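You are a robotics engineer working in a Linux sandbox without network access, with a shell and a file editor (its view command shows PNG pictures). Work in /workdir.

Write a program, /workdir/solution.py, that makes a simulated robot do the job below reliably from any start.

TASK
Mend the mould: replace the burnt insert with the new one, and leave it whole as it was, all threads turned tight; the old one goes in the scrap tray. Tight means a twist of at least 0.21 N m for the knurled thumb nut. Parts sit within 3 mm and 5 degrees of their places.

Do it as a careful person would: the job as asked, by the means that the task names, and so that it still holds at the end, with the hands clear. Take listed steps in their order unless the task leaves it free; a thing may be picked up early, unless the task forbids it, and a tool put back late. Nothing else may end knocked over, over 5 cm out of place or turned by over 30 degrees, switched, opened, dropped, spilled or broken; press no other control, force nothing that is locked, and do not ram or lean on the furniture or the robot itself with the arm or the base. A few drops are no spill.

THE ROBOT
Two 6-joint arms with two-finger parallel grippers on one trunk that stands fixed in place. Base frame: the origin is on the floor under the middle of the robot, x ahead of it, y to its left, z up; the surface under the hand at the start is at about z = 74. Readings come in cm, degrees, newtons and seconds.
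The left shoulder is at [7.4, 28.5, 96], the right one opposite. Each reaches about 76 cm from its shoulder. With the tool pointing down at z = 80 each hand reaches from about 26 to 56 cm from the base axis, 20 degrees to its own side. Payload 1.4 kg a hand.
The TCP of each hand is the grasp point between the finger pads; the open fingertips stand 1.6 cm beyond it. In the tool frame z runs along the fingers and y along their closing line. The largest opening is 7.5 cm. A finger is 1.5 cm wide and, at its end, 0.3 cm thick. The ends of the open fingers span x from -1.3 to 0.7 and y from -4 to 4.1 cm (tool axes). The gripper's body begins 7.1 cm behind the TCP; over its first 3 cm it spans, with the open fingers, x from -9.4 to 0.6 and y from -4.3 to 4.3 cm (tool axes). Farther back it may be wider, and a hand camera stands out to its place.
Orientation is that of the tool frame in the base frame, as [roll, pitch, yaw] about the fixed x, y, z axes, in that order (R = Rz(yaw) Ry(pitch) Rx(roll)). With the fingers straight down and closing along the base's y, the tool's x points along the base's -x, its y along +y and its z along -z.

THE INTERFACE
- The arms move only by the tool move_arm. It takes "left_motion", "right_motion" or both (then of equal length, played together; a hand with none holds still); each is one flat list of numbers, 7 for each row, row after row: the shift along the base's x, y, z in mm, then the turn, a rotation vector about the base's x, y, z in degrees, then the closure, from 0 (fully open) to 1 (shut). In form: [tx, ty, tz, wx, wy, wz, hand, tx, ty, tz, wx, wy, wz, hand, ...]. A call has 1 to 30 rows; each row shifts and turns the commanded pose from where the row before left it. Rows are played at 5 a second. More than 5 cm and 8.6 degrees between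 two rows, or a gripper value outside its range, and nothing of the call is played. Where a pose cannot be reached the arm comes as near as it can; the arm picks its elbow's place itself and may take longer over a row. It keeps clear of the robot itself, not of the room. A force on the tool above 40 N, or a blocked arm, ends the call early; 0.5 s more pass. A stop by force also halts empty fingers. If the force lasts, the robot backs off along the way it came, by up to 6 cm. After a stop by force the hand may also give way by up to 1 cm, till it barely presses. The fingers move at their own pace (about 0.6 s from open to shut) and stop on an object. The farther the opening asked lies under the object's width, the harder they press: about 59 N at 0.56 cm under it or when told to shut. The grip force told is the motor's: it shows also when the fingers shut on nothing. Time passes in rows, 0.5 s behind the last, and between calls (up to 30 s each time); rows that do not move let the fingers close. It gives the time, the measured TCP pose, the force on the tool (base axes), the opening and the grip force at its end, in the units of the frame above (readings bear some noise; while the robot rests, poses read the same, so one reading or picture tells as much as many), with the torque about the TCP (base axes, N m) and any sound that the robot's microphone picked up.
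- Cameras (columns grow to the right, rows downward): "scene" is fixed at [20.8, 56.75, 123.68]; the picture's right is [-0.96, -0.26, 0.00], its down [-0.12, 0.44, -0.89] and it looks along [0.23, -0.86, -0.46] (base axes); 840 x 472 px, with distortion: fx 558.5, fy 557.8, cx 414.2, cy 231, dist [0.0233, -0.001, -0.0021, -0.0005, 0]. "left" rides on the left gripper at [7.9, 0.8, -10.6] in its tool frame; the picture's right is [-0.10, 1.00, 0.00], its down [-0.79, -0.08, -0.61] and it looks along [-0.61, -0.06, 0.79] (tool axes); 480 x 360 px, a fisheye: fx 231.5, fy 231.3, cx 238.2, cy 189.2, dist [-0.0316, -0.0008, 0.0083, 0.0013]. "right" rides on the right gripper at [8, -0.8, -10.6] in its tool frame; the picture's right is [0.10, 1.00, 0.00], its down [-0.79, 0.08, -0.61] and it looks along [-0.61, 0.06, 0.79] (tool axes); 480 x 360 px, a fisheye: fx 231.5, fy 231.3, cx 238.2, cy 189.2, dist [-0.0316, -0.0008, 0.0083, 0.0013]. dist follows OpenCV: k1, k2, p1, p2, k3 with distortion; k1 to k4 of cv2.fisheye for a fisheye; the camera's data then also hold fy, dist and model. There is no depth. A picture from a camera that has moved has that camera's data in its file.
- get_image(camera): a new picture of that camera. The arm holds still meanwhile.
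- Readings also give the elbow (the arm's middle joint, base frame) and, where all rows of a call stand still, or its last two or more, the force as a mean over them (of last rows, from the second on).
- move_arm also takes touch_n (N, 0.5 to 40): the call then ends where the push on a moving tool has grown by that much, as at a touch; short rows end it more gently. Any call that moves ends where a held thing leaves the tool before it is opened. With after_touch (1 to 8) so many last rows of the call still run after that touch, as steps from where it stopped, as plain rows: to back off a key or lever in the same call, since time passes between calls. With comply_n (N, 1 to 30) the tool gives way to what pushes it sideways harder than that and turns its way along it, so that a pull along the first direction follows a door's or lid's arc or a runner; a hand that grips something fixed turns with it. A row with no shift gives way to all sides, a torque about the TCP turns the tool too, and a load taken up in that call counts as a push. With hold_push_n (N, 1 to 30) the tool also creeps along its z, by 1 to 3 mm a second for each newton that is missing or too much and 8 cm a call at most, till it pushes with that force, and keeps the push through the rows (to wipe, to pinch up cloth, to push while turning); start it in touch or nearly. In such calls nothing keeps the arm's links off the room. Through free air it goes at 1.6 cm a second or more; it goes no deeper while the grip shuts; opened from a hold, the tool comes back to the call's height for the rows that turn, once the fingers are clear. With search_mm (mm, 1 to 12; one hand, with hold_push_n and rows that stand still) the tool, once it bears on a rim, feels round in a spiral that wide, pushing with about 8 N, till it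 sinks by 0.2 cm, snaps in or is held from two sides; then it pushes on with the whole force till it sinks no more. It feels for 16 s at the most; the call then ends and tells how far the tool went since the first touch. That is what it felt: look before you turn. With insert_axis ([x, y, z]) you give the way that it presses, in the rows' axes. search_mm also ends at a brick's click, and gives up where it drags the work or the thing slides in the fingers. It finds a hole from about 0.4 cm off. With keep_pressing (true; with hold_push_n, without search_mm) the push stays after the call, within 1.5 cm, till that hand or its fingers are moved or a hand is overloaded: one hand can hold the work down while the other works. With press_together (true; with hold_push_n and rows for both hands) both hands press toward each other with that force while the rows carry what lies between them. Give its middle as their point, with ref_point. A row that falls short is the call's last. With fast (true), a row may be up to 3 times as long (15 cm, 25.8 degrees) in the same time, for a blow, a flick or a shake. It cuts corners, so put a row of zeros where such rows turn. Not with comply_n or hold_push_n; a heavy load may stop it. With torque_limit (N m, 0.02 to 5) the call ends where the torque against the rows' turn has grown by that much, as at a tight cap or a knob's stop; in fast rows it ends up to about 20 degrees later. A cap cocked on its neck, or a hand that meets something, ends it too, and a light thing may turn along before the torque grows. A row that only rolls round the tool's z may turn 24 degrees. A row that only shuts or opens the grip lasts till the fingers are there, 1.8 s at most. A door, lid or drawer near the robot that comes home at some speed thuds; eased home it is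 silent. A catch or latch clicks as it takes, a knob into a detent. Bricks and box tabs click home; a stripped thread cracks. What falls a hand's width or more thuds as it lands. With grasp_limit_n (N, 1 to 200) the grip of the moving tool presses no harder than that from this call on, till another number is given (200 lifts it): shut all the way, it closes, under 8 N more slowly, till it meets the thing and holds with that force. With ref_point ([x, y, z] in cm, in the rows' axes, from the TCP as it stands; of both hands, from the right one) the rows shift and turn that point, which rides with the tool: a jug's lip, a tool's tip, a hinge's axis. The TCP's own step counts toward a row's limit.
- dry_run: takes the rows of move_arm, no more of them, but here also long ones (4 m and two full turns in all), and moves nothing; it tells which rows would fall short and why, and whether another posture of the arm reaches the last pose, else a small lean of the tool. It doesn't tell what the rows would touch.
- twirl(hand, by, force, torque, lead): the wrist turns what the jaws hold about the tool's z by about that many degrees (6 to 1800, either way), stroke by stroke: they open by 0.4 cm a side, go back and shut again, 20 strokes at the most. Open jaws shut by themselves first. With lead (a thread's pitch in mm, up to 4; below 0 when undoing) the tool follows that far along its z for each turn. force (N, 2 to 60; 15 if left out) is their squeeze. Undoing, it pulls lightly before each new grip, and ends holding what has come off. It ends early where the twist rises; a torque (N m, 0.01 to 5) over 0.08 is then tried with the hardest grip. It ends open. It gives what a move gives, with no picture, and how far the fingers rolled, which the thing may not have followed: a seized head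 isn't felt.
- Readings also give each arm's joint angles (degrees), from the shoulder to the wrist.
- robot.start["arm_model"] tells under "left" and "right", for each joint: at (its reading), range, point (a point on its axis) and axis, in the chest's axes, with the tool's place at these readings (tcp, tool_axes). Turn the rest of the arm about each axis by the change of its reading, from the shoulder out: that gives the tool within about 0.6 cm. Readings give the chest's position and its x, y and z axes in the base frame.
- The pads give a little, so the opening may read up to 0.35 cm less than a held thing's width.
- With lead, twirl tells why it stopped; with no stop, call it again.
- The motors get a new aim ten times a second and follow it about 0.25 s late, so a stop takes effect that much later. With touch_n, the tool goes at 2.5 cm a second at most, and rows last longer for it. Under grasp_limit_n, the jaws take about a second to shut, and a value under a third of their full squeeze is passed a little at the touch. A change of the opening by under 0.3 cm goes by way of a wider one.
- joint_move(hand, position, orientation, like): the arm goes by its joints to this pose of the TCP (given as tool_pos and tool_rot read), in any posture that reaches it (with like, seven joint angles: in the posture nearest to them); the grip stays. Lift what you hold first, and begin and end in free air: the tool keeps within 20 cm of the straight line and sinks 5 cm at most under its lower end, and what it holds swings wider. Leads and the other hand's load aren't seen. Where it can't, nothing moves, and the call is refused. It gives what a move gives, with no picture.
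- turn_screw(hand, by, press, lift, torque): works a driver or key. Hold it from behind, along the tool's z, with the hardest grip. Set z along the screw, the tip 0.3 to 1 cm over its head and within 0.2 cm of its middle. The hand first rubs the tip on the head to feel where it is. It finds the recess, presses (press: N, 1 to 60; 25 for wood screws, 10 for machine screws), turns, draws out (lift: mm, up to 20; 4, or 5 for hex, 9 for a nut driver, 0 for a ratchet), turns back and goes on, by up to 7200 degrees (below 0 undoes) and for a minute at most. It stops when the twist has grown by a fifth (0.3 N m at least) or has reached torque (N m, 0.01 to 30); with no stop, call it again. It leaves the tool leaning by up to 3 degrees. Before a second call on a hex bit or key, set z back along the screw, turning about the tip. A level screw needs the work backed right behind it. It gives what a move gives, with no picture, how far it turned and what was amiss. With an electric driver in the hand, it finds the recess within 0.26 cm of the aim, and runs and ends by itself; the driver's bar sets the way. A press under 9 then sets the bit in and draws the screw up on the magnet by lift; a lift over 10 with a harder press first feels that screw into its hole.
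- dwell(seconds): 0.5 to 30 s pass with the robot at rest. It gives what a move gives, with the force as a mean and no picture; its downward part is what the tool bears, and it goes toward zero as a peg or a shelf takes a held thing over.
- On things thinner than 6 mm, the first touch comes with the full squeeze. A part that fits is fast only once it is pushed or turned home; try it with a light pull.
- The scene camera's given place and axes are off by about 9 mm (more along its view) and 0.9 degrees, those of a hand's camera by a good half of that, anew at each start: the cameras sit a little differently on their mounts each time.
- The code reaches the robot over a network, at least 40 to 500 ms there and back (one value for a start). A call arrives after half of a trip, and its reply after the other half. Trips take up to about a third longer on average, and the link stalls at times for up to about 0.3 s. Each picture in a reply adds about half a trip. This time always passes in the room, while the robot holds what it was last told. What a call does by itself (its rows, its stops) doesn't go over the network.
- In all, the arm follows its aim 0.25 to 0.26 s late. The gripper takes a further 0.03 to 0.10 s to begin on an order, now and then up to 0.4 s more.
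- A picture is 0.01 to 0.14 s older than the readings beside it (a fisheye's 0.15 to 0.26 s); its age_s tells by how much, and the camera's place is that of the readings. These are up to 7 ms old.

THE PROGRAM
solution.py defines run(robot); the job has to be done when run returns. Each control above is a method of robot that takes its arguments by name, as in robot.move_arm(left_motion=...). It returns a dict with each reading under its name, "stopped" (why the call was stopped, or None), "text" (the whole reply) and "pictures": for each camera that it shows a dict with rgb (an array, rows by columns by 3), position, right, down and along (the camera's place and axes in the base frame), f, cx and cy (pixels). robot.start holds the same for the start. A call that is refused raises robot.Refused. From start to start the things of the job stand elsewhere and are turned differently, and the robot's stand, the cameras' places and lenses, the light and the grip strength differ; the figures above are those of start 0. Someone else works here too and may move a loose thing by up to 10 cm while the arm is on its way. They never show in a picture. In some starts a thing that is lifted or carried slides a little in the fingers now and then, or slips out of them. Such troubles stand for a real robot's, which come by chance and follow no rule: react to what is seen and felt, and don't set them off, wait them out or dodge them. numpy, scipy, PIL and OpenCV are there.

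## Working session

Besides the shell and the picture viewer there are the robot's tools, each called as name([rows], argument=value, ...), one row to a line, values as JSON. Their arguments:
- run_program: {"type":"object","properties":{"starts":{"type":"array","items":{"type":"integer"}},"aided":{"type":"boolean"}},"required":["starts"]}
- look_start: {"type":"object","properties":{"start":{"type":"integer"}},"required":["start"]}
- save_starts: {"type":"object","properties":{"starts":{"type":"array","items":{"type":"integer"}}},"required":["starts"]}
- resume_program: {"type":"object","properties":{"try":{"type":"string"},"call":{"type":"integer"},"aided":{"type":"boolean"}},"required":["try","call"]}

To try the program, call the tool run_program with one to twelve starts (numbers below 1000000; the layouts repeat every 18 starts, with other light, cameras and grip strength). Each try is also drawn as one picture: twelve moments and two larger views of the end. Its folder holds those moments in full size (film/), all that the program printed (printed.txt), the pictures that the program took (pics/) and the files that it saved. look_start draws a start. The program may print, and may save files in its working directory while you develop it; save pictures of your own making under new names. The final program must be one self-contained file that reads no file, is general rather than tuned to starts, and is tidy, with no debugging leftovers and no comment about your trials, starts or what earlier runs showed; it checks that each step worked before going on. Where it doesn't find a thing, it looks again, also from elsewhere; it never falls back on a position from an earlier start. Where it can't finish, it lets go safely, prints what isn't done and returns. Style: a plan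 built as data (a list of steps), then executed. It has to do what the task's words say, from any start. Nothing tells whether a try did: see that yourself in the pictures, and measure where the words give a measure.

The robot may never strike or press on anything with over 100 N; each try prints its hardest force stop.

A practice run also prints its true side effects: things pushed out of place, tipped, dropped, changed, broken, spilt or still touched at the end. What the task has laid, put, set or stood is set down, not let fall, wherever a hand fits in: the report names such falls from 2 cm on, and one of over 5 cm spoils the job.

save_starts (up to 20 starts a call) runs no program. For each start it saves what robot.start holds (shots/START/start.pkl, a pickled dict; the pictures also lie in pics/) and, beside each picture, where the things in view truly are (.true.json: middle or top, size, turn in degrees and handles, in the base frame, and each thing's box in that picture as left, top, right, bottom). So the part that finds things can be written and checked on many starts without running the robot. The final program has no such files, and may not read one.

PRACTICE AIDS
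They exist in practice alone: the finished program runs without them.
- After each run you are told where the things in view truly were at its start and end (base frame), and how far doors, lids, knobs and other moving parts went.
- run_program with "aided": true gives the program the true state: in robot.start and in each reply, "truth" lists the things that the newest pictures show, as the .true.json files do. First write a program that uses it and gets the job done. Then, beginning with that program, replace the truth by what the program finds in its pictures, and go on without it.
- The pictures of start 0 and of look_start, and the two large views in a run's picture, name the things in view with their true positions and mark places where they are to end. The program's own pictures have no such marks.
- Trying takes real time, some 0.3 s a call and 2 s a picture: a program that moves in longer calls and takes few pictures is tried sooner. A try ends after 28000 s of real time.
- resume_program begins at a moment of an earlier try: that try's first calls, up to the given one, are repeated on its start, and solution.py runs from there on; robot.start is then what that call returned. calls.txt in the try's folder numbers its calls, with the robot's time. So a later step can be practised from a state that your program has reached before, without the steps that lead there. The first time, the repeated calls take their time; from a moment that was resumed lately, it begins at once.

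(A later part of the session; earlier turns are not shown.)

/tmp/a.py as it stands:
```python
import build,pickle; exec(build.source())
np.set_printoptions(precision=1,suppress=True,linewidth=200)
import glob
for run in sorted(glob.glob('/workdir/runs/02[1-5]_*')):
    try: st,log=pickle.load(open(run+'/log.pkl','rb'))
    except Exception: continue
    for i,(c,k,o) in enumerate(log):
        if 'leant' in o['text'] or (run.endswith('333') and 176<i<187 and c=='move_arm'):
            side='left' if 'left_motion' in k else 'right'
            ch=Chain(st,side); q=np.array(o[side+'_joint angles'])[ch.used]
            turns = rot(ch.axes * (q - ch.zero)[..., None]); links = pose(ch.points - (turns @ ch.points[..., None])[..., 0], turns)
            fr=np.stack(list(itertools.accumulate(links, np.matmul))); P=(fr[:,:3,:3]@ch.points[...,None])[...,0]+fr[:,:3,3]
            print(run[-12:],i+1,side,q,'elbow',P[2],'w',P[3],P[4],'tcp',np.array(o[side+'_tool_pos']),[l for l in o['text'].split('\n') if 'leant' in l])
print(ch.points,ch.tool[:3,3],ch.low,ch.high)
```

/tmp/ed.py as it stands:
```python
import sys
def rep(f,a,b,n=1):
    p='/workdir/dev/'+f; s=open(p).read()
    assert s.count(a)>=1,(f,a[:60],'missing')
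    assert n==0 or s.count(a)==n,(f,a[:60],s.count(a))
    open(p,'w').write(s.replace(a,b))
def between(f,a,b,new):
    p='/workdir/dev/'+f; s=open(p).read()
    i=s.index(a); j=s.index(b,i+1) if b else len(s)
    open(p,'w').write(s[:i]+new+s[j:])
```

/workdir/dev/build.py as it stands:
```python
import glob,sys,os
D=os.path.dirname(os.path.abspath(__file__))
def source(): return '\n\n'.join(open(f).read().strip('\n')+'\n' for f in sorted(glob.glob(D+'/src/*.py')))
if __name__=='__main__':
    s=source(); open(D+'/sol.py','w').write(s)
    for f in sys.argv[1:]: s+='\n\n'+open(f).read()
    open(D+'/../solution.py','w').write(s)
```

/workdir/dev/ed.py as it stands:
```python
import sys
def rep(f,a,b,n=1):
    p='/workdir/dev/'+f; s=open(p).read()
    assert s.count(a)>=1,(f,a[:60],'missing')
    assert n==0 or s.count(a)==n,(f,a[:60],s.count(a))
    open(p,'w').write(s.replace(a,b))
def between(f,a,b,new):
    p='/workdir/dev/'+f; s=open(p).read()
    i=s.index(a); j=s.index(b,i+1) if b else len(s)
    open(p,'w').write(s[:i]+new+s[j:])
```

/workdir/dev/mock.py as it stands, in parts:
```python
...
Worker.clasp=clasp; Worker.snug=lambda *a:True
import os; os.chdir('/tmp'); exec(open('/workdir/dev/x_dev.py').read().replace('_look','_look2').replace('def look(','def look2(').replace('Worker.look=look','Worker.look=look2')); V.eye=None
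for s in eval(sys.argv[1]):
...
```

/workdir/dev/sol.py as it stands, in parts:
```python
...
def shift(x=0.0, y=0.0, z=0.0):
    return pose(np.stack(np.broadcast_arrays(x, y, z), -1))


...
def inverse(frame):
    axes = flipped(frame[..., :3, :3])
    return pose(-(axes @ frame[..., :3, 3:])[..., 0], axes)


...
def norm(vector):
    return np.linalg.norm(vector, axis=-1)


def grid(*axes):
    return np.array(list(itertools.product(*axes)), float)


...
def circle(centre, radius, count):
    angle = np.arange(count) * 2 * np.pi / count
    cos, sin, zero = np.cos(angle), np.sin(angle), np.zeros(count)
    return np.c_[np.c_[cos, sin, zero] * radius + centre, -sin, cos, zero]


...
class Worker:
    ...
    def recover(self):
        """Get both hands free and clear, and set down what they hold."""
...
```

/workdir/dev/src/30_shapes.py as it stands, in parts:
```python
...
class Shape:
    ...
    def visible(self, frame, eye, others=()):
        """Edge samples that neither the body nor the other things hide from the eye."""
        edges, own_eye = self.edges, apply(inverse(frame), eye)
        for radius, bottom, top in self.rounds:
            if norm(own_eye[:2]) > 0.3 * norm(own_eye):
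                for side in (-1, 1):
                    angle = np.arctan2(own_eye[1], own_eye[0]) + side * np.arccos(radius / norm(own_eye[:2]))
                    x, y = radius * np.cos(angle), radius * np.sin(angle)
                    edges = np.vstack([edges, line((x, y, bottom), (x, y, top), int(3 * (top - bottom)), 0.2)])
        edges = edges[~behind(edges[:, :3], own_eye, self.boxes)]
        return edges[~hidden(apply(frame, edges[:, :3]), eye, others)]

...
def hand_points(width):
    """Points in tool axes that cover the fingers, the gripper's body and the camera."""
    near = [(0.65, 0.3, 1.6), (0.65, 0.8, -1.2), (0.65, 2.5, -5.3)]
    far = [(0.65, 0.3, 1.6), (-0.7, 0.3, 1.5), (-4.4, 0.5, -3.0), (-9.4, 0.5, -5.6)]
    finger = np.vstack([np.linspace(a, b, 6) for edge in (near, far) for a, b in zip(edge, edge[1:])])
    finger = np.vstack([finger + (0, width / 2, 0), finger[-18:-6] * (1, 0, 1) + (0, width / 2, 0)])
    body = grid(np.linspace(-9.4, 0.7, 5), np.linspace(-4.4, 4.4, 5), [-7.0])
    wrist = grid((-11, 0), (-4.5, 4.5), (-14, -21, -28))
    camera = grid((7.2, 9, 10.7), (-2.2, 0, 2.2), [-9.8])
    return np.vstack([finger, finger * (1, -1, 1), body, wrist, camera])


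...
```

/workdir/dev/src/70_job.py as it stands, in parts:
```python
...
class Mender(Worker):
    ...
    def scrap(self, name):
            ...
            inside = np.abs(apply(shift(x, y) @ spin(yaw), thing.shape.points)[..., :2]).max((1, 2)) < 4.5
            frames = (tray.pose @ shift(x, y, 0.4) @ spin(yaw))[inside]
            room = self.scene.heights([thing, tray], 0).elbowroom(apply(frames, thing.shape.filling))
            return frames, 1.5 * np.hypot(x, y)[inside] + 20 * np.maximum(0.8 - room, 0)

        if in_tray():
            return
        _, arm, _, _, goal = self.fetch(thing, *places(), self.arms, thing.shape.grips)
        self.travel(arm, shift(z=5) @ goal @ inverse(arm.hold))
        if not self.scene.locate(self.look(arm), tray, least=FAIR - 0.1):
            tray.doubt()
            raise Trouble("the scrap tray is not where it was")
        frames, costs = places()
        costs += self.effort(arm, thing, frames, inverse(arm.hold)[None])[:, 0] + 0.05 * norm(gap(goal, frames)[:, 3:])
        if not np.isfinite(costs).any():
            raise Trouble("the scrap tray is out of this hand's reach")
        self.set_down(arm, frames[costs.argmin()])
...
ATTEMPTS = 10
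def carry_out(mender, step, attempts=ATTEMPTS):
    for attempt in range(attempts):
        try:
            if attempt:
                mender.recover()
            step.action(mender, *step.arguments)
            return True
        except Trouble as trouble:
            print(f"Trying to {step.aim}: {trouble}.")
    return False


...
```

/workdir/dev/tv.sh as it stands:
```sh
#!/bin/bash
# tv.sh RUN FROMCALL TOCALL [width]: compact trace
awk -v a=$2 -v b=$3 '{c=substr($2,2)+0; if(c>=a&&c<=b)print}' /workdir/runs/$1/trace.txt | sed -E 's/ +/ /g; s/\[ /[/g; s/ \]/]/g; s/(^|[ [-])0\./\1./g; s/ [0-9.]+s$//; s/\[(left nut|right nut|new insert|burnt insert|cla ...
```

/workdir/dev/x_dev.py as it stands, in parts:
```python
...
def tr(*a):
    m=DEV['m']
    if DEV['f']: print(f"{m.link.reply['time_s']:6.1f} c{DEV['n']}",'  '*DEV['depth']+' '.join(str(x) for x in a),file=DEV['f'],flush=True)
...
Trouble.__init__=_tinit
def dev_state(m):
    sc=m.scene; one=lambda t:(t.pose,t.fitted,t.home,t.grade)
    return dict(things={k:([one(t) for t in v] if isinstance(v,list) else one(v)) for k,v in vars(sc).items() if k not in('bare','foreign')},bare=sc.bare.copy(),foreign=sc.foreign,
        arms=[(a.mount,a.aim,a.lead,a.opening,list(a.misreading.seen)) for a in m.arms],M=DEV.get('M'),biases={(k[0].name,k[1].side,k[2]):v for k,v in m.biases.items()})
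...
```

```bash
cd /workdir/dev; PYTHONPATH=.:$PYTHONPATH python3 /tmp/a.py | cut -c1-250 | head -50;  grep -a -c "out of reach" ../runs/0{15,21,22,24,25}_*/trace.txt | grep -v ":0"
```

```text
025_start333 178 right [ 10.2  51.9  96.   81.7  68.2 104.3] elbow [ 28.4 -26.  112.3] w [ 46.2 -22.8  94.7] [ 43.2 -23.3  86.9] tcp [ 29.2 -15.5  80.1] []
025_start333 180 right [ 10.2  54.6  94.4  82.2  68.3 104.4] elbow [ 29.2 -25.8 111.3] w [ 46.6 -22.7  93.4] [ 43.4 -23.3  85.7] tcp [ 29.2 -15.6  79.2] ['the right forearm leant on something, up to 11 N']
025_start333 181 right [ 10.1  55.3  93.4  83.5  68.1 104.1] elbow [ 29.4 -25.9 111. ] w [ 46.9 -22.7  93.2] [ 43.6 -23.3  85.6] tcp [ 29.2 -15.6  79.4] ['the right forearm leant on something, up to 20 N']
025_start333 182 right [ 10.1  54.6  94.1  83.2  68.1 104.1] elbow [ 29.2 -25.9 111.3] w [ 46.7 -22.8  93.5] [ 43.4 -23.4  85.8] tcp [ 29.1 -15.6  79.5] ['the right forearm leant on something, up to 20 N']
025_start333 183 right [ 10.1  55.2  93.5  83.8  68.1 104.1] elbow [ 29.3 -25.9 111.1] w [ 46.9 -22.7  93.3] [ 43.5 -23.3  85.6] tcp [ 29.1 -15.5  79.4] ['the right forearm leant on something, up to 20 N']
025_start333 184 right [ -3.1  35.9 114.3  29.  138.2  -3.4] elbow [ 23.5 -31.  117.4] w [ 40.8 -31.9  99.1] [ 44.9 -32.1  91.8] tcp [ 36.  -44.2  80.7] ['the right forearm leant on something, up to 19 N']
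025_start333 186 right [ -2.9  39.4 114.8  24.6 138.2  -3.3] elbow [ 24.7 -31.  116.4] w [ 40.8 -31.8  97. ] [ 44.9 -32.   89.7] tcp [ 36.2 -44.1  78.6] []
025_start333 187 right [ -3.2  41.4 115.   22.8 138.3  -3.9] elbow [ 25.4 -31.1 115.8] w [ 40.7 -32.   95.8] [ 44.8 -32.2  88.4] tcp [ 35.9 -44.3  77.5] []
[[  6.  -30.   91.9]
 [  8.  -29.8  96. ]
 [  8.5 -29.7 122.4]
 [ 33.4 -26.8 125.2]
 [ 37.4 -26.4 117.8]
 [ 33.4 -26.8 114.3]] [ 29.1 -26.7 101.2] [-145.5  -85.5   20.   -85.5    4.5 -115.5] [170.5 115.5 172.5  85.5 175.5 115.5]
../runs/015_start159/trace.txt:15
../runs/022_start304/trace.txt:11
../runs/022_start308/trace.txt:7
```

```bash
cd /workdir/dev; cat > /tmp/e.py <<'EOF'
from ed import *
f='src/30_shapes.py'
rep(f,"if norm(own_eye[:2]) > 0.3 * norm(own_eye):","if norm(own_eye[:2]) > max(0.3 * norm(own_eye), radius):")
rep(f,"    wrist = grid((-11, 0), (-4.5, 4.5), (-14, -21, -28))\n","    wrist = np.vstack([circle((-3.8, 0, z), 7.7, 10)[:, :3] for z in (-13, -20, -28)])\n")
rep(f,"cover the fingers, the gripper's body and the camera.","cover the fingers, the gripper's body, the wrist and the camera.")
f='src/70_job.py'
rep(f,"shift(z=5) @ goal @ inverse(arm.hold))","shift(z=4.2) @ goal @ inverse(arm.hold))")
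rep(f,"        except Trouble as trouble:\n            print(f\"Trying","        except (Trouble, ValueError, IndexError) as trouble:  # a picture may also defeat the fitting\n            print(f\"Trying")
f='x_dev.py'
rep(f,"def dev_state(m):","""def carry_out(mender,step,attempts=ATTEMPTS):
    for attempt in range(attempts):
        try:
            if attempt: mender.recover()
            step.action(mender,*step.arguments); return True
        except Trouble as t: print(f"Trying to {step.aim}: {t}.")
        except (ValueError,IndexError) as t: print('EXCEPTION',t); tr(traceback.format_exc())
    return False
def dev_state(m):""")
EOF
PYTHONPATH=.:$PYTHONPATH python3 /tmp/e.py; python3 build.py x_dev.py; (timeout 560 python3 mock.py "[0,1,2,3,4,6,7,8,9]" > /tmp/m1.txt 2>&1 &  timeout 560 python3 mock.py "[10,11,12,13,15,16,17]" > /tmp/m2.txt 2>&1; wait); grep -h -v "is turned" /tmp/m1.txt /tmp/m2.txt | head -30
```

```text
0 True:145 True:288 True:312 True:342 True:412 True:446 True:620 True:801 True:805 275 19s
1 True:146 True:304 True:333 True:363 True:429 True:464 True:656 True:842 True:846 298 18s
2 True:145 True:292 True:321 True:356 True:424 True:459 True:646 True:834 True:837 283 24s
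3 True:146 True:311 True:339 True:399 True:439 True:479 True:662 True:843 True:847 310 34s
4 True:146 True:292 True:322 True:357 True:423 True:459 True:646 True:833 True:837 283 22s
6 True:145 True:291 True:320 True:357 True:401 True:438 True:625 True:812 True:816 274 8s
7 True:146 True:291 True:321 True:356 True:403 True:440 True:627 True:813 True:817 275 8s
8 True:146 True:303 True:332 True:392 True:461 True:496 True:686 True:873 True:877 310 36s
9 True:146 True:287 True:312 True:371 True:448 True:483 True:655 True:837 True:841 288 28s
   unreachable aim [ 31.54 -23.74 102.97] [[11.67  6.99 86.2  85.5  89.68 11.76]]
10 True:146 True:312 True:340 True:371 True:439 True:479 True:663 True:845 True:849 308 18s
11 True:146 True:304 True:333 True:395 True:464 True:499 True:690 True:876 True:880 310 43s
12 True:144 True:302 True:332 True:362 True:400 True:435 True:627 True:814 True:818 288 10s
13 True:145 True:291 True:321 True:356 True:401 True:439 True:626 True:812 True:816 274 10s
15 True:145 True:300 True:329 True:389 True:437 True:472 True:661 True:848 True:852 296 35s
16 True:145 True:304 True:334 True:364 True:432 True:467 True:658 True:845 True:849 298 18s
   unreachable aim [ 30.79 -24.6  102.67] [[10.27  5.6  88.32 85.5  89.57 10.25]]
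17 True:145 True:311 True:339 True:400 True:442 True:482 True:664 True:846 True:850 310 25s
```

run_program(starts=[336,337,338,339,340,341,342,343,344,345,346,347], aided=true)

```text
start 336: the program ran to its end; ended at 959 s after 436 calls; force stops 0; side effects: none; picture: runs/026_start336/film.png
truly, at the start (base frame, cm): insert middle [44.4, -4.5, 78.0], turned -90.0 degrees; insert middle [43.0, -32.7, 76.0], turned -2.0 degrees; insert middle [44.4, -19.5, 78.0], turned -90.0 degrees; insert middle [50.6, -4.5, 78.0], turned 90.0 degrees; insert middle [50.6, -12.0, 78.0], turned 90.0 degrees; insert middle [50.6, -19.5, 78.0], turned 90.0 degrees; clamp bar middle [47.5, -12.0, 80.3], turned -90.0 degrees; knurled thumb nut middle [47.5, 0.8, 80.1], turned -90.0 degrees; knurled thumb nut middle [47.5, -24.8, 80.1], turned -90.0 degrees; burnt insert middle [44.4, -12.0, 78.0], turned -90.0 degrees; mould scrap top [42.4, 12.2, 74.4], turned -80.0 degrees; jaw pad middle [25.5, 13.0, 75.7], turned -87.0 degrees; scrap tray middle [42.4, 12.2, 75.5], turned -80.0 degrees
truly, at the end (base frame, cm): insert middle [44.4, -4.5, 78.0], turned -90.0 degrees; insert middle [44.4, -12.0, 78.0], turned -90.0 degrees; insert middle [44.4, -19.5, 78.0], turned -90.0 degrees; insert middle [50.6, -4.5, 78.0], turned 90.0 degrees; insert middle [50.6, -12.0, 78.0], turned 90.0 degrees; insert middle [50.6, -19.5, 78.0], turned 90.0 degrees; clamp bar middle [47.4, -12.1, 80.3], turned -90.0 degrees; knurled thumb nut middle [47.5, 0.8, 80.1], turned -111.0 degrees; knurled thumb nut middle [47.5, -24.8, 80.1], turned -9.0 degrees; burnt insert middle [42.6, 12.4, 76.4], turned -35.0 degrees; mould scrap top [42.4, 12.2, 74.4], turned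 -80.0 degrees; jaw pad middle [25.5, 13.0, 75.7], turned -87.0 degrees; scrap tray middle [42.4, 12.2, 75.5], turned -80.0 degrees; black-tipped post strap middle [45.3, -65.5, 75.9], turned 0.0 degrees; jaw pad middle [44.5, 68.5, 75.7], turned -90.0 degrees; pasted negative plate middle [45.3, -73.5, 81.6], turned 0.0 degrees
The left nut is turned with 0.49 N m.
The right nut is turned with 0.48 N m.
done

start 337: the program ran to its end; ended at 906 s after 405 calls; force stops 0; side effects: none; picture: runs/026_start337/film.png
truly, at the start (base frame, cm): insert middle [44.4, 5.5, 78.0], turned -90.0 degrees; insert middle [33.0, -1.9, 76.0], turned 51.0 degrees; insert middle [44.4, -9.5, 78.0], turned -90.0 degrees; insert middle [50.6, 5.5, 78.0], turned 90.0 degrees; insert middle [50.6, -2.0, 78.0], turned 90.0 degrees; insert middle [50.6, -9.5, 78.0], turned 90.0 degrees; clamp bar middle [47.5, -2.0, 80.3], turned -90.0 degrees; knurled thumb nut middle [47.5, 10.8, 80.1], turned -90.0 degrees; knurled thumb nut middle [47.5, -14.8, 80.1], turned -90.0 degrees; burnt insert middle [44.4, -2.0, 78.0], turned -90.0 degrees; mould scrap top [40.1, 27.0, 74.4], turned -111.0 degrees; jaw pad middle [25.5, 23.0, 75.7], turned -87.0 degrees; scrap tray middle [40.1, 27.0, 75.5], turned -111.0 degrees
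truly, at the end (base frame, cm): insert middle [44.4, 5.5, 78.0], turned -90.0 degrees; insert middle [44.4, -2.1, 78.0], turned -90.0 degrees; insert middle [44.4, -9.5, 78.0], turned -90.0 degrees; insert middle [50.6, 5.5, 78.0], turned 90.0 degrees; insert middle [50.6, -2.0, 78.0], turned 90.0 degrees; insert middle [50.6, -9.5, 78.0], turned 90.0 degrees; clamp bar middle [47.4, -2.1, 80.3], turned -90.0 degrees; knurled thumb nut middle [47.5, 10.8, 80.1], turned -26.0 degrees; knurled thumb nut middle [47.5, -14.8, 80.1], turned 8.0 degrees; burnt insert middle [40.2, 27.2, 76.4], turned -21.0 degrees; mould scrap top [40.1, 27.0, 74.4], turned -111.0 degrees; jaw pad middle [25.5, 23.0, 75.7], turned -87.0 degrees; scrap tray middle [40.1, 27.0, 75.5], turned -111.0 degrees; black-tipped post strap middle [45.3, -55.5, 75.9], turned 0.0 degrees; pasted negative plate middle [45.3, -63.5, 81.6], turned 0.0 degrees; pasted negative plate middle [45.3, -67.1, 81.6], turned 0.0 degrees
The left nut is turned with 0.54 N m.
The right nut is turned with 0.59 N m.
done

start 338: the program ran to its end; ended at 1117 s after 503 calls; force stops 0; side effects: none; picture: runs/026_start338/film.png
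truly, at the start (base frame, cm): insert middle [44.4, 0.5, 78.0], turned -90.0 degrees; insert middle [39.6, -25.5, 76.0], turned -127.0 degrees; insert middle [44.4, -14.5, 78.0], turned -90.0 degrees; insert middle [50.6, 0.5, 78.0], turned 90.0 degrees; insert middle [50.6, -7.0, 78.0], turned 90.0 degrees; insert middle [50.6, -14.5, 78.0], turned 90.0 degrees; clamp bar middle [47.5, -7.0, 80.3], turned -90.0 degrees; knurled thumb nut middle [47.5, 5.8, 80.1], turned -90.0 degrees; knurled thumb nut middle [47.5, -19.8, 80.1], turned -90.0 degrees; burnt insert middle [44.4, -7.0, 78.0], turned -90.0 degrees; mould scrap top [47.4, 22.1, 74.4], turned -104.0 degrees; jaw pad middle [25.5, 18.0, 75.7], turned -87.0 degrees; scrap tray middle [47.4, 22.1, 75.5], turned -104.0 degrees
truly, at the end (base frame, cm): insert middle [44.4, 0.5, 78.0], turned -90.0 degrees; insert middle [44.5, -7.1, 78.0], turned -90.0 degrees; insert middle [44.4, -14.5, 78.0], turned -90.0 degrees; insert middle [50.6, 0.5, 78.0], turned 90.0 degrees; insert middle [50.6, -7.0, 78.0], turned 90.0 degrees; insert middle [50.6, -14.5, 78.0], turned 90.0 degrees; clamp bar middle [47.4, -7.1, 80.3], turned -90.0 degrees; knurled thumb nut middle [47.5, 5.8, 80.1], turned -121.0 degrees; knurled thumb nut middle [47.5, -19.8, 80.1], turned -16.0 degrees; burnt insert middle [47.8, 22.0, 76.4], turned -105.0 degrees; mould scrap top [47.4, 22.1, 74.4], turned -104.0 degrees; jaw pad middle [25.5, 18.0, 75.7], turned -87.0 degrees; scrap tray middle [47.4, 22.1, 75.5], turned -104.0 degrees; black-tipped post strap middle [45.3, -60.5, 75.9], turned 0.0 degrees; pasted negative plate middle [45.3, -68.5, 81.6], turned 0.0 degrees; pasted negative plate middle [45.3, -72.1, 81.6], turned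 0.0 degrees
Trying to put the burnt insert in the scrap tray: the scrap tray is not where it was.
Trying to screw the left nut tight: the left nut does not get tight.
The left nut is turned with 0.48 N m.
The right nut is turned with 0.55 N m.
done

start 339: the program ran to its end; ended at 1140 s after 440 calls; force stops 0; side effects: none; picture: runs/026_start339/film.png
truly, at the start (base frame, cm): insert middle [44.4, -4.5, 78.0], turned -90.0 degrees; insert middle [61.0, -17.7, 76.0], turned -48.0 degrees; insert middle [44.4, -19.5, 78.0], turned -90.0 degrees; insert middle [50.6, -4.5, 78.0], turned 90.0 degrees; insert middle [50.6, -12.0, 78.0], turned 90.0 degrees; insert middle [50.6, -19.5, 78.0], turned 90.0 degrees; clamp bar middle [47.5, -12.0, 80.3], turned -90.0 degrees; knurled thumb nut middle [47.5, 0.8, 80.1], turned -90.0 degrees; knurled thumb nut middle [47.5, -24.8, 80.1], turned -90.0 degrees; burnt insert middle [44.4, -12.0, 78.0], turned -90.0 degrees; mould scrap top [49.4, 16.8, 74.4], turned -65.0 degrees; jaw pad middle [25.5, 13.0, 75.7], turned -87.0 degrees; scrap tray middle [49.4, 16.8, 75.5], turned -65.0 degrees
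truly, at the end (base frame, cm): insert middle [44.4, -4.5, 78.0], turned -90.0 degrees; insert middle [44.3, -12.1, 78.0], turned -90.0 degrees; insert middle [44.4, -19.5, 78.0], turned -90.0 degrees; insert middle [50.6, -4.5, 78.0], turned 90.0 degrees; insert middle [50.6, -12.0, 78.0], turned 90.0 degrees; insert middle [50.6, -19.5, 78.0], turned 90.0 degrees; clamp bar middle [47.4, -12.0, 80.3], turned -90.0 degrees; knurled thumb nut middle [47.5, 0.8, 80.1], turned -41.0 degrees; knurled thumb nut middle [47.5, -24.8, 80.1], turned -15.0 degrees; burnt insert middle [49.6, 16.8, 76.4], turned -19.0 degrees; mould scrap top [49.4, 16.8, 74.4], turned -65.0 degrees; jaw pad middle [25.5, 13.0, 75.7], turned -87.0 degrees; scrap tray middle [49.4, 16.8, 75.5], turned -65.0 degrees; black-tipped post strap middle [45.3, -65.5, 75.9], turned 0.0 degrees; jaw pad middle [44.5, 68.5, 75.7], turned -90.0 degrees; pasted negative plate middle [45.3, -73.5, 81.6], turned 0.0 degrees
Trying to lift off the clamp bar: the clamp bar slipped out of the fingers.
Trying to put the burnt insert in the scrap tray: the burnt insert lies otherwise than it was seen before.
The left nut is turned with 0.54 N m.
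The right nut is turned with 0.47 N m.
done

start 340: the program ran to its end; ended at 740 s after 335 calls; force stops 0; side effects: none; picture: runs/026_start340/film.png
truly, at the start (base frame, cm): insert middle [44.4, -4.5, 78.0], turned -90.0 degrees; insert middle [37.6, -18.4, 76.0], turned 87.0 degrees; insert middle [44.4, -19.5, 78.0], turned -90.0 degrees; insert middle [50.6, -4.5, 78.0], turned 90.0 degrees; insert middle [50.6, -12.0, 78.0], turned 90.0 degrees; insert middle [50.6, -19.5, 78.0], turned 90.0 degrees; clamp bar middle [47.5, -12.0, 80.3], turned -90.0 degrees; knurled thumb nut middle [47.5, 0.8, 80.1], turned -90.0 degrees; knurled thumb nut middle [47.5, -24.8, 80.1], turned -90.0 degrees; burnt insert middle [44.4, -12.0, 78.0], turned -90.0 degrees; mould scrap top [40.4, 12.4, 74.4], turned -86.0 degrees; jaw pad middle [25.5, 13.0, 75.7], turned -87.0 degrees; scrap tray middle [40.4, 12.4, 75.5], turned -86.0 degrees; black-tipped post strap middle [45.3, -65.5, 75.9], turned 0.0 degrees; pasted negative plate middle [45.3, -73.5, 81.6], turned 0.0 degrees; pasted negative plate middle [45.3, -77.1, 81.6], turned 0.0 degrees
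truly, at the end (base frame, cm): insert middle [44.4, -4.5, 78.0], turned -90.0 degrees; insert middle [44.4, -12.1, 78.0], turned -90.0 degrees; insert middle [44.4, -19.5, 78.0], turned -90.0 degrees; insert middle [50.6, -4.5, 78.0], turned 90.0 degrees; insert middle [50.6, -12.0, 78.0], turned 90.0 degrees; insert middle [50.6, -19.5, 78.0], turned 90.0 degrees; clamp bar middle [47.4, -11.9, 80.3], turned -90.0 degrees; knurled thumb nut middle [48.5, 6.1, 75.3], turned 125.0 degrees; knurled thumb nut middle [47.6, -33.9, 75.0], turned -75.0 degrees; burnt insert middle [40.5, 12.7, 76.4], turned -40.0 degrees; mould scrap top [40.4, 12.4, 74.4], turned -86.0 degrees; jaw pad middle [25.5, 13.0, 75.7], turned -87.0 degrees; scrap tray middle [40.4, 12.4, 75.5], turned -86.0 degrees; black-tipped post strap middle [45.3, -65.5, 75.9], turned 0.0 degrees; lock pin middle [34.0, 68.1, 75.6], turned -90.0 degrees; pasted negative plate middle [45.3, -73.5, 81.6], turned 0.0 degrees
Trying to screw the left nut tight: the left nut slipped out of the fingers.
Trying to screw the left nut tight: no hand can take the left nut from where it lies.
Trying to screw the left nut tight: no hand can take the left nut from where it lies.
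Trying to screw the left nut tight: no hand can take the left nut from where it lies.
Trying to screw the left nut tight: no hand can take the left nut from where it lies.
Trying to screw the left nut tight: no hand can take the left nut from where it lies.
Trying to screw the left nut tight: no hand can take the left nut from where it lies.
Trying to screw the left nut tight: no hand can take the left nut from where it lies.
Trying to screw the left nut tight: no hand can take the left nut from where it lies.
Trying to screw the left nut tight: no hand can take the left nut from where it lies.
FAILED at screw the left nut tight

start 341: the program ran to its end; ended at 1089 s after 475 calls; force stops 0; side effects: none; picture: runs/026_start341/film.png
truly, at the start (base frame, cm): insert middle [49.4, -9.5, 78.0], turned -90.0 degrees; insert middle [39.7, -41.9, 76.0], turned 12.0 degrees; insert middle [49.4, -24.5, 78.0], turned -90.0 degrees; insert middle [55.6, -9.5, 78.0], turned 90.0 degrees; insert middle [55.6, -17.0, 78.0], turned 90.0 degrees; insert middle [55.6, -24.5, 78.0], turned 90.0 degrees; clamp bar middle [52.5, -17.0, 80.3], turned -90.0 degrees; knurled thumb nut middle [52.5, -4.2, 80.1], turned -90.0 degrees; knurled thumb nut middle [52.5, -29.8, 80.1], turned -90.0 degrees; burnt insert middle [49.4, -17.0, 78.0], turned -90.0 degrees; mould scrap top [54.7, 13.5, 74.4], turned -102.0 degrees; jaw pad middle [30.5, 8.0, 75.7], turned -87.0 degrees; scrap tray middle [54.7, 13.5, 75.5], turned -102.0 degrees
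truly, at the end (base frame, cm): insert middle [49.4, -9.5, 78.0], turned -90.0 degrees; insert middle [49.4, -17.1, 78.0], turned -90.0 degrees; insert middle [49.4, -24.5, 78.0], turned -90.0 degrees; insert middle [55.6, -9.5, 78.0], turned 90.0 degrees; insert middle [55.6, -17.0, 78.0], turned 90.0 degrees; insert middle [55.6, -24.5, 78.0], turned 90.0 degrees; clamp bar middle [52.5, -17.1, 80.3], turned -90.0 degrees; knurled thumb nut middle [52.5, -4.2, 80.1], turned 43.0 degrees; knurled thumb nut middle [52.5, -29.8, 80.1], turned -8.0 degrees; burnt insert middle [53.8, 13.7, 76.4], turned 78.0 degrees; mould scrap top [54.7, 13.5, 74.4], turned -102.0 degrees; jaw pad middle [30.5, 8.0, 75.7], turned -87.0 degrees; jaw pad middle [49.5, 63.5, 75.7], turned -90.0 degrees; scrap tray middle [54.7, 13.5, 75.5], turned -102.0 degrees; gripper jaw middle [59.0, 63.5, 78.6], turned -90.0 degrees
The left nut is turned with 0.38 N m.
The right nut is turned with 0.50 N m.
done

start 342: the program ran to its end; ended at 1011 s after 437 calls; force stops 0; side effects: none; picture: runs/026_start342/film.png
truly, at the start (base frame, cm): insert middle [44.4, -9.5, 78.0], turned -90.0 degrees; insert middle [39.8, -40.1, 76.0], turned 35.0 degrees; insert middle [44.4, -24.5, 78.0], turned -90.0 degrees; insert middle [50.6, -9.5, 78.0], turned 90.0 degrees; insert middle [50.6, -17.0, 78.0], turned 90.0 degrees; insert middle [50.6, -24.5, 78.0], turned 90.0 degrees; clamp bar middle [47.5, -17.0, 80.3], turned -90.0 degrees; knurled thumb nut middle [47.5, -4.2, 80.1], turned -90.0 degrees; knurled thumb nut middle [47.5, -29.8, 80.1], turned -90.0 degrees; burnt insert middle [44.4, -17.0, 78.0], turned -90.0 degrees; mould scrap top [39.9,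 7.4, 74.4], turned -72.0 degrees; lock pin middle [34.0, 63.1, 75.6], turned -90.0 degrees; jaw pad middle [44.5, 63.5, 75.7], turned -90.0 degrees; jaw pad middle [25.5, 8.0, 75.7], turned -87.0 degrees; gripper jaw middle [54.0, 63.5, 78.6], turned -90.0 degrees; scrap tray middle [39.9, 7.4, 75.5], turned -72.0 degrees
truly, at the end (base frame, cm): insert middle [44.4, -9.5, 78.0], turned -90.0 degrees; insert middle [44.4, -17.1, 78.0], turned -90.0 degrees; insert middle [44.4, -24.5, 78.0], turned -90.0 degrees; insert middle [50.6, -9.5, 78.0], turned 90.0 degrees; insert middle [50.6, -17.0, 78.0], turned 90.0 degrees; insert middle [50.6, -24.5, 78.0], turned 90.0 degrees; clamp bar middle [47.5, -17.0, 80.3], turned -90.0 degrees; knurled thumb nut middle [47.5, -4.2, 80.1], turned -15.0 degrees; knurled thumb nut middle [47.5, -29.8, 80.1], turned -11.0 degrees; burnt insert middle [39.9, 7.7, 76.4], turned -12.0 degrees; mould scrap top [39.9, 7.4, 74.4], turned -72.0 degrees; lock pin middle [34.0, 63.1, 75.6], turned -90.0 degrees; jaw pad middle [25.5, 8.0, 75.7], turned -87.0 degrees; scrap tray middle [39.9, 7.4, 75.5], turned -72.0 degrees; jaw pad middle [44.5, 63.5, 75.7], turned -90.0 degrees; gripper jaw middle [54.0, 63.5, 78.6], turned -90.0 degrees
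Trying to put the clamp bar back: the clamp bar slipped out of the fingers.
The left nut is turned with 0.46 N m.
The right nut is turned with 0.60 N m.
done

start 343: the program ran to its end; ended at 1067 s after 453 calls; force stops 0; side effects: none; picture: runs/026_start343/film.png
truly, at the start (base frame, cm): insert middle [44.4, -4.5, 78.0], turned -90.0 degrees; insert middle [38.0, -33.5, 76.0], turned 32.0 degrees; insert middle [44.4, -19.5, 78.0], turned -90.0 degrees; insert middle [50.6, -4.5, 78.0], turned 90.0 degrees; insert middle [50.6, -12.0, 78.0], turned 90.0 degrees; insert middle [50.6, -19.5, 78.0], turned 90.0 degrees; clamp bar middle [47.5, -12.0, 80.3], turned -90.0 degrees; knurled thumb nut middle [47.5, 0.8, 80.1], turned -90.0 degrees; knurled thumb nut middle [47.5, -24.8, 80.1], turned -90.0 degrees; burnt insert middle [44.4, -12.0, 78.0], turned -90.0 degrees; mould scrap top [43.5, 13.3, 74.4], turned 20.0 degrees; jaw pad middle [25.5, 13.0, 75.7], turned -87.0 degrees; scrap tray middle [43.5, 13.3, 75.5], turned 20.0 degrees
truly, at the end (base frame, cm): insert middle [44.4, -4.5, 78.0], turned -90.0 degrees; insert middle [44.4, -12.0, 78.0], turned -90.0 degrees; insert middle [44.4, -19.5, 78.0], turned -90.0 degrees; insert middle [50.6, -4.5, 78.0], turned 90.0 degrees; insert middle [50.6, -12.0, 78.0], turned 90.0 degrees; insert middle [50.6, -19.5, 78.0], turned 90.0 degrees; clamp bar middle [47.4, -12.0, 80.3], turned -90.0 degrees; knurled thumb nut middle [47.5, 0.8, 80.1], turned -44.0 degrees; knurled thumb nut middle [47.5, -24.8, 80.1], turned -14.0 degrees; burnt insert middle [43.1, 12.6, 76.4], turned -40.0 degrees; mould scrap top [43.5, 13.3, 74.4], turned 20.0 degrees; jaw pad middle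 [25.5, 13.0, 75.7], turned -87.0 degrees; scrap tray middle [43.5, 13.3, 75.5], turned 20.0 degrees; lock pin middle [34.0, 68.1, 75.6], turned -90.0 degrees; black-tipped post strap middle [45.3, -65.5, 75.9], turned 0.0 degrees; jaw pad middle [44.5, 68.5, 75.7], turned -90.0 degrees
Trying to fit the new insert: the new insert slipped out of the fingers.
The left nut is turned with 0.61 N m.
The right nut is turned with 0.50 N m.
done

start 344: the program ran to its end; ended at 975 s after 436 calls; force stops 0; side effects: none; picture: runs/026_start344/film.png
truly, at the start (base frame, cm): insert middle [44.4, 0.5, 78.0], turned -90.0 degrees; insert middle [33.9, -30.6, 76.0], turned 74.0 degrees; insert middle [44.4, -14.5, 78.0], turned -90.0 degrees; insert middle [50.6, 0.5, 78.0], turned 90.0 degrees; insert middle [50.6, -7.0, 78.0], turned 90.0 degrees; insert middle [50.6, -14.5, 78.0], turned 90.0 degrees; clamp bar middle [47.5, -7.0, 80.3], turned -90.0 degrees; knurled thumb nut middle [47.5, 5.8, 80.1], turned -90.0 degrees; knurled thumb nut middle [47.5, -19.8, 80.1], turned -90.0 degrees; burnt insert middle [44.4, -7.0, 78.0], turned -90.0 degrees; mould scrap top [44.4, 20.6, 74.4], turned -54.0 degrees; jaw pad middle [25.5, 18.0, 75.7], turned -87.0 degrees; lock pin middle [34.0, 73.1, 75.6], turned -90.0 degrees; scrap tray middle [44.4, 20.6, 75.5], turned -54.0 degrees; jaw pad middle [44.5, 73.5, 75.7], turned -90.0 degrees; gripper jaw middle [54.0, 73.5, 78.6], turned -90.0 degrees
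truly, at the end (base frame, cm): insert middle [44.4, 0.5, 78.0], turned -90.0 degrees; insert middle [44.4, -7.1, 78.0], turned -90.0 degrees; insert middle [44.4, -14.5, 78.0], turned -90.0 degrees; insert middle [50.6, 0.5, 78.0], turned 90.0 degrees; insert middle [50.6, -7.0, 78.0], turned 90.0 degrees; insert middle [50.6, -14.5, 78.0], turned 90.0 degrees; clamp bar middle [47.4, -7.0, 80.3], turned -90.0 degrees; knurled thumb nut middle [47.5, 5.8, 80.1], turned -22.0 degrees; knurled thumb nut middle [47.5, -19.8, 80.1], turned 2.0 degrees; burnt insert middle [44.3, 20.6, 76.4], turned -24.0 degrees; mould scrap top [44.4, 20.6, 74.4], turned -54.0 degrees; jaw pad middle [25.5, 18.0, 75.7], turned -87.0 degrees; scrap tray middle [44.4, 20.6, 75.5], turned -54.0 degrees; black-tipped post strap middle [45.3, -60.5, 75.9], turned 0.0 degrees; pasted negative plate middle [45.3, -68.5, 81.6], turned 0.0 degrees
Trying to put the clamp bar back: the clamp bar lies otherwise than it was seen before.
The left nut is turned with 0.56 N m.
The right nut is turned with 0.57 N m.
done

start 345: the program ran to its end; ended at 1184 s after 490 calls; force stops 0; side effects: none; picture: runs/026_start345/film.png
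truly, at the start (base frame, cm): insert middle [49.4, -9.5, 78.0], turned -90.0 degrees; insert middle [45.7, -37.7, 76.0], turned -46.0 degrees; insert middle [49.4, -24.5, 78.0], turned -90.0 degrees; insert middle [55.6, -9.5, 78.0], turned 90.0 degrees; insert middle [55.6, -17.0, 78.0], turned 90.0 degrees; insert middle [55.6, -24.5, 78.0], turned 90.0 degrees; clamp bar middle [52.5, -17.0, 80.3], turned -90.0 degrees; knurled thumb nut middle [52.5, -4.2, 80.1], turned -90.0 degrees; knurled thumb nut middle [52.5, -29.8, 80.1], turned -90.0 degrees; burnt insert middle [49.4, -17.0, 78.0], turned -90.0 degrees; mould scrap top [60.6, 10.9, 74.4], turned -86.0 degrees; jaw pad middle [30.5, 8.0, 75.7], turned -87.0 degrees; scrap tray middle [60.6, 10.9, 75.5], turned -86.0 degrees; black-tipped post strap middle [50.3, -70.5, 75.9], turned 0.0 degrees
truly, at the end (base frame, cm): insert middle [49.4, -9.5, 78.0], turned -90.0 degrees; insert middle [49.4, -17.1, 78.0], turned -90.0 degrees; insert middle [49.4, -24.5, 78.0], turned -90.0 degrees; insert middle [55.6, -9.5, 78.0], turned 90.0 degrees; insert middle [55.6, -17.0, 78.0], turned 90.0 degrees; insert middle [55.6, -24.5, 78.0], turned 90.0 degrees; clamp bar middle [52.5, -16.9, 80.3], turned -90.0 degrees; knurled thumb nut middle [52.5, -4.2, 80.1], turned 60.0 degrees; knurled thumb nut middle [52.5, -29.8, 80.1], turned -5.0 degrees; burnt insert middle [60.2, 10.8, 76.4], turned -133.0 degrees; mould scrap top [60.6, 10.9, 74.4], turned -86.0 degrees; jaw pad middle [30.5, 8.0, 75.7], turned -87.0 degrees; lock pin middle [39.0, 63.1, 75.6], turned -90.0 degrees; jaw pad middle [49.5, 63.5, 75.7], turned -90.0 degrees
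The left nut is turned with 0.60 N m.
The right nut is turned with 0.53 N m.
done

start 346: the program ran to its end; ended at 1019 s after 452 calls; force stops 0; side effects: none; picture: runs/026_start346/film.png
truly, at the start (base frame, cm): insert middle [44.4, 0.5, 78.0], turned -90.0 degrees; insert middle [27.5, -11.8, 76.0], turned -57.0 degrees; insert middle [44.4, -14.5, 78.0], turned -90.0 degrees; insert middle [50.6, 0.5, 78.0], turned 90.0 degrees; insert middle [50.6, -7.0, 78.0], turned 90.0 degrees; insert middle [50.6, -14.5, 78.0], turned 90.0 degrees; clamp bar middle [47.5, -7.0, 80.3], turned -90.0 degrees; knurled thumb nut middle [47.5, 5.8, 80.1], turned -90.0 degrees; knurled thumb nut middle [47.5, -19.8, 80.1], turned -90.0 degrees; burnt insert middle [44.4, -7.0, 78.0], turned -90.0 degrees; mould scrap top [49.1, 24.0, 74.4], turned -128.0 degrees; jaw pad middle [25.5, 18.0, 75.7], turned -87.0 degrees; scrap tray middle [49.1, 24.0, 75.5], turned -128.0 degrees
truly, at the end (base frame, cm): insert middle [44.4, 0.5, 78.0], turned -90.0 degrees; insert middle [44.4, -7.0, 78.0], turned -90.0 degrees; insert middle [44.4, -14.5, 78.0], turned -90.0 degrees; insert middle [50.6, 0.5, 78.0], turned 90.0 degrees; insert middle [50.6, -7.0, 78.0], turned 90.0 degrees; insert middle [50.6, -14.5, 78.0], turned 90.0 degrees; clamp bar middle [47.5, -7.0, 80.3], turned -90.0 degrees; knurled thumb nut middle [47.5, 5.8, 80.1], turned -21.0 degrees; knurled thumb nut middle [47.5, -19.8, 80.1], turned 2.0 degrees; burnt insert middle [49.1, 24.2, 76.4], turned -9.0 degrees; mould scrap top [49.1, 24.0, 74.4], turned -128.0 degrees; jaw pad middle [25.5, 18.0, 75.7], turned -87.0 degrees; scrap tray middle [49.1, 24.0, 75.5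], turned -128.0 degrees; black-tipped post strap middle [45.3, -60.5, 75.9], turned 0.0 degrees; pasted negative plate middle [45.3, -68.5, 81.6], turned 0.0 degrees; lock pin middle [34.0, 73.1, 75.6], turned -90.0 degrees
Trying to put the burnt insert in the scrap tray: the burnt insert slipped out of the fingers.
The left nut is turned with 0.46 N m.
The right nut is turned with 0.50 N m.
done

start 347: the program ran to its end; ended at 1028 s after 424 calls; force stops 0; side effects: none; picture: runs/026_start347/film.png
truly, at the start (base frame, cm): insert middle [44.4, 0.5, 78.0], turned -90.0 degrees; insert middle [34.4, -25.0, 76.0], turned 161.0 degrees; insert middle [44.4, -14.5, 78.0], turned -90.0 degrees; insert middle [50.6, 0.5, 78.0], turned 90.0 degrees; insert middle [50.6, -7.0, 78.0], turned 90.0 degrees; insert middle [50.6, -14.5, 78.0], turned 90.0 degrees; clamp bar middle [47.5, -7.0, 80.3], turned -90.0 degrees; knurled thumb nut middle [47.5, 5.8, 80.1], turned -90.0 degrees; knurled thumb nut middle [47.5, -19.8, 80.1], turned -90.0 degrees; burnt insert middle [44.4, -7.0, 78.0], turned -90.0 degrees; mould scrap top [48.4, 24.8, 74.4], turned -113.0 degrees; jaw pad middle [25.5, 18.0, 75.7], turned -87.0 degrees; scrap tray middle [48.4, 24.8, 75.5], turned -113.0 degrees
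truly, at the end (base frame, cm): insert middle [44.4, 0.5, 78.0], turned -90.0 degrees; insert middle [44.4, -7.0, 78.0], turned -90.0 degrees; insert middle [44.4, -14.5, 78.0], turned -90.0 degrees; insert middle [50.6, 0.5, 78.0], turned 90.0 degrees; insert middle [50.6, -7.0, 78.0], turned 90.0 degrees; insert middle [50.6, -14.5, 78.0], turned 90.0 degrees; clamp bar middle [47.5, -7.0, 80.3], turned -90.0 degrees; knurled thumb nut middle [47.5, 5.8, 80.1], turned -30.0 degrees; knurled thumb nut middle [47.5, -19.8, 80.1], turned 0.0 degrees; burnt insert middle [48.9, 24.9, 76.4], turned -24.0 degrees; mould scrap top [48.4, 24.8, 74.4], turned -113.0 degrees; jaw pad middle [25.5, 18.0, 75.7], turned -87.0 degrees; scrap tray middle [48.4, 24.8, 75.5], turned -113.0 degrees; black-tipped post strap middle [45.3, -60.5, 75.9], turned 0.0 degrees; pasted negative plate middle [45.3, -68.5, 81.6], turned 0.0 degrees
Trying to put the clamp bar back: the clamp bar lies otherwise than it was seen before.
The left nut is turned with 0.48 N m.
The right nut is turned with 0.52 N m.
done
```

```bash
cd /workdir/dev; grep -a -n -E "STEP 7|TROUBLE" ../runs/026_start340/trace.txt | head -4; ./tv.sh 026_start340 270 312 200
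```

```text
218: 591.4 c272 STEP 7 screw the left nut tight
236: 632.9 c293   TROUBLE the left nut slipped out of the fingers
243: 646.2 c300 TROUBLE no hand can take the left nut from where it lies
250: 656.6 c304 TROUBLE no hand can take the left nut from where it lies
c272 look r [43.4 -13.43 86.74] yaw 24 tilt 11 .76/346 [-.03 .13 -.01 -.03 .1 .15]
c272 locate -> clamp bar True .95 fitted < P0.95> [T [47.4, -11.9, 80.3] yaw -90.0 tilt 0 est-true [.06 -.03 -.04] lean 1.0]
c272 STEP 7 screw the left nut tight
c272 swing_for -> left tilt 20 -111..39
c276 look l [48.61 1.08 85.37] yaw -114 tilt 20 .89/327 [.16 .04 -.02 .01 .11 .19]
c278 look l [47.95 1. 84.92] yaw -40 tilt 20 .91/373 [.1 .13 .01 .01 .12 -.]
c280 look l [47.9 .44 85.42] yaw 35 tilt 20 .88/237 [.05 .05 .02 -.07 .11 .18]
c280 route -> left nut direct True left cost 8.1 from [53.69 9.92 76.05] yaw -1 tilt 21 to [47.82 .32 82.04] yaw 35 tilt 20 lean 1>0
c280 approach left nut
c283 look l [53.65 9.82 79.88] yaw -1 tilt 21 .95/149 [-.03 -.14 .22 -.1 .18 .13]
c283 locate -> left nut True .94 < T0.94> [T [52.7, 10.5, 75.0] yaw -11.0 tilt 0 est-true [.05 .01 -.01] lean .1]
c286 settle -> miss [-.11 .07 . .04 .2 .12] lead [.09 -.02 .16 -.04 -.1 -.01]
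c287 look l [53.74 9.94 79.23] yaw -1 tilt 20 .96/146 [. .06 -.11 .1 -. -.16]
c287 locate -> left nut True .94 < T0.94> [T [52.7, 10.5, 75.0] yaw -11.0 tilt 0 est-true [.03 . .] lean .1]
c288 approach -> miss [-.11 .08 -.32 -.01 -.01 -.07]
c289 clasp -> w 2.75 50.2N [T [52.7, 10.5, 75.1] yaw -11.0 tilt 0 est-true [.03 . -.1] lean .1]
c291 look l [53.55 9.94 78.88] yaw -1 tilt 20 .94/137 [.04 .11 .04 -.01 -.02 .05] hold True [-. -.04 .03 .03 -.05 -.02] [T [52.5, 10.5, 77.4] yaw -11.0 tilt 0 est-true [.06 -.02 -.01] lean .1]
c291 lift -> True [T [52.5, 10.5, 77.4] yaw -11.0 tilt 0 est-true [.06 -.02 -.01] lean .1]
c291 seat left nut
c292 !! ['stopped in row 9 (left hand): the held thing left the tool; the commanded pose is now the measured one']
c293 TROUBLE the left nut slipped out of the fingers
c293 recover 
c298 look l [46.14 4.34 86.76] yaw -32 tilt 12 .93/359 [-.04 -.13 -.01 .13 -.15 .01]
c298 locate -> left nut True .72 < T0.75 A0.87> [T [48.5, 6.1, 75.3] yaw 125.0 tilt 48 est-true [.15 -.05 -.25] lean .0]
c300 look l [48.51 5.03 89.28] yaw 20 tilt 12 .89/353 [-.12 -.17 .08 -.01 .37 -.21]
c300 locate -> left nut True .92 < T0.78 T0.77 T0.75 A0.95 L0.78> [T [48.5, 6.1, 75.3] yaw 125.0 tilt 48 est-true [.2 .14 -.44] lean 47.5]
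c300 swing_for -> left tilt 20 -111..39
c300 TROUBLE no hand can take the left nut from where it lies
c300 recover 
c302 look l [45.35 8.18 86.91] yaw -29 tilt 12 .96/338 [-.08 -.08 .03 -.03 -.05 -.05]
c302 locate -> left nut True .70 < P0.07 T0.71 A0.86> [T [48.5, 6.1, 75.3] yaw 125.0 tilt 48 est-true [.17 -.08 -.27] lean .0]
c304 look l [48.77 5.27 89.32] yaw 21 tilt 12 .91/355 [.02 -.03 . -.09 .06 .03]
c304 locate -> left nut True .92 < T0.71 T0.73 T0.70 A0.95 L0.75> [T [48.5, 6.1, 75.3] yaw 125.0 tilt 48 est-true [.13 .1 -.28] lean 48.1]
c304 swing_for -> left tilt 20 -111..39
c304 TROUBLE no hand can take the left nut from where it lies
c304 recover 
c306 look l [45.47 8.24 86.79] yaw -29 tilt 12 .95/336 [.06 .06 . -. -.03 .09]
c306 locate -> left nut False .00 < A0.87> [T [48.5, 6.1, 75.3] yaw 125.0 tilt 48 est-true [.13 .1 -.28] lean 48.1]
c308 look l [47.99 5.81 89.31] yaw 21 tilt 12 .91/356 [-.01 -.02 .04 -.04 .15 -.04]
c308 locate -> left nut True .88 < T0.75 T0.74 A0.91 L0.77> [T [48.5, 6.1, 75.3] yaw 125.0 tilt 48 est-true [.21 .14 -.42] lean 48.9]
c308 swing_for -> left tilt 20 -111..39
c308 TROUBLE no hand can take the left nut from where it lies
c308 recover 
c310 look l [45.41 8.25 86.87] yaw -28 tilt 12 .96/340 [-.06 -.02 -.03 .03 -. -.08]
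c310 locate -> left nut False .00 < T0.68 A0.85> [T [48.5, 6.1, 75.3] yaw 125.0 tilt 48 est-true [.21 .14 -.42] lean 48.9]
c312 look l [48.03 5.8 89.34] yaw 21 tilt 12 .92/359 [-.02 -.03 -.01 .05 .14 .]
c312 locate -> left nut True .92 < T0.77 T0.70 A0.96 L0.81> [T [48.5, 6.1, 75.3] yaw 125.0 tilt 48 est-true [.08 .05 -.2] lean 47.8]
c312 swing_for -> left tilt 20 -111..39
c312 TROUBLE no hand can take the left nut from where it lies
c312 recover 
```

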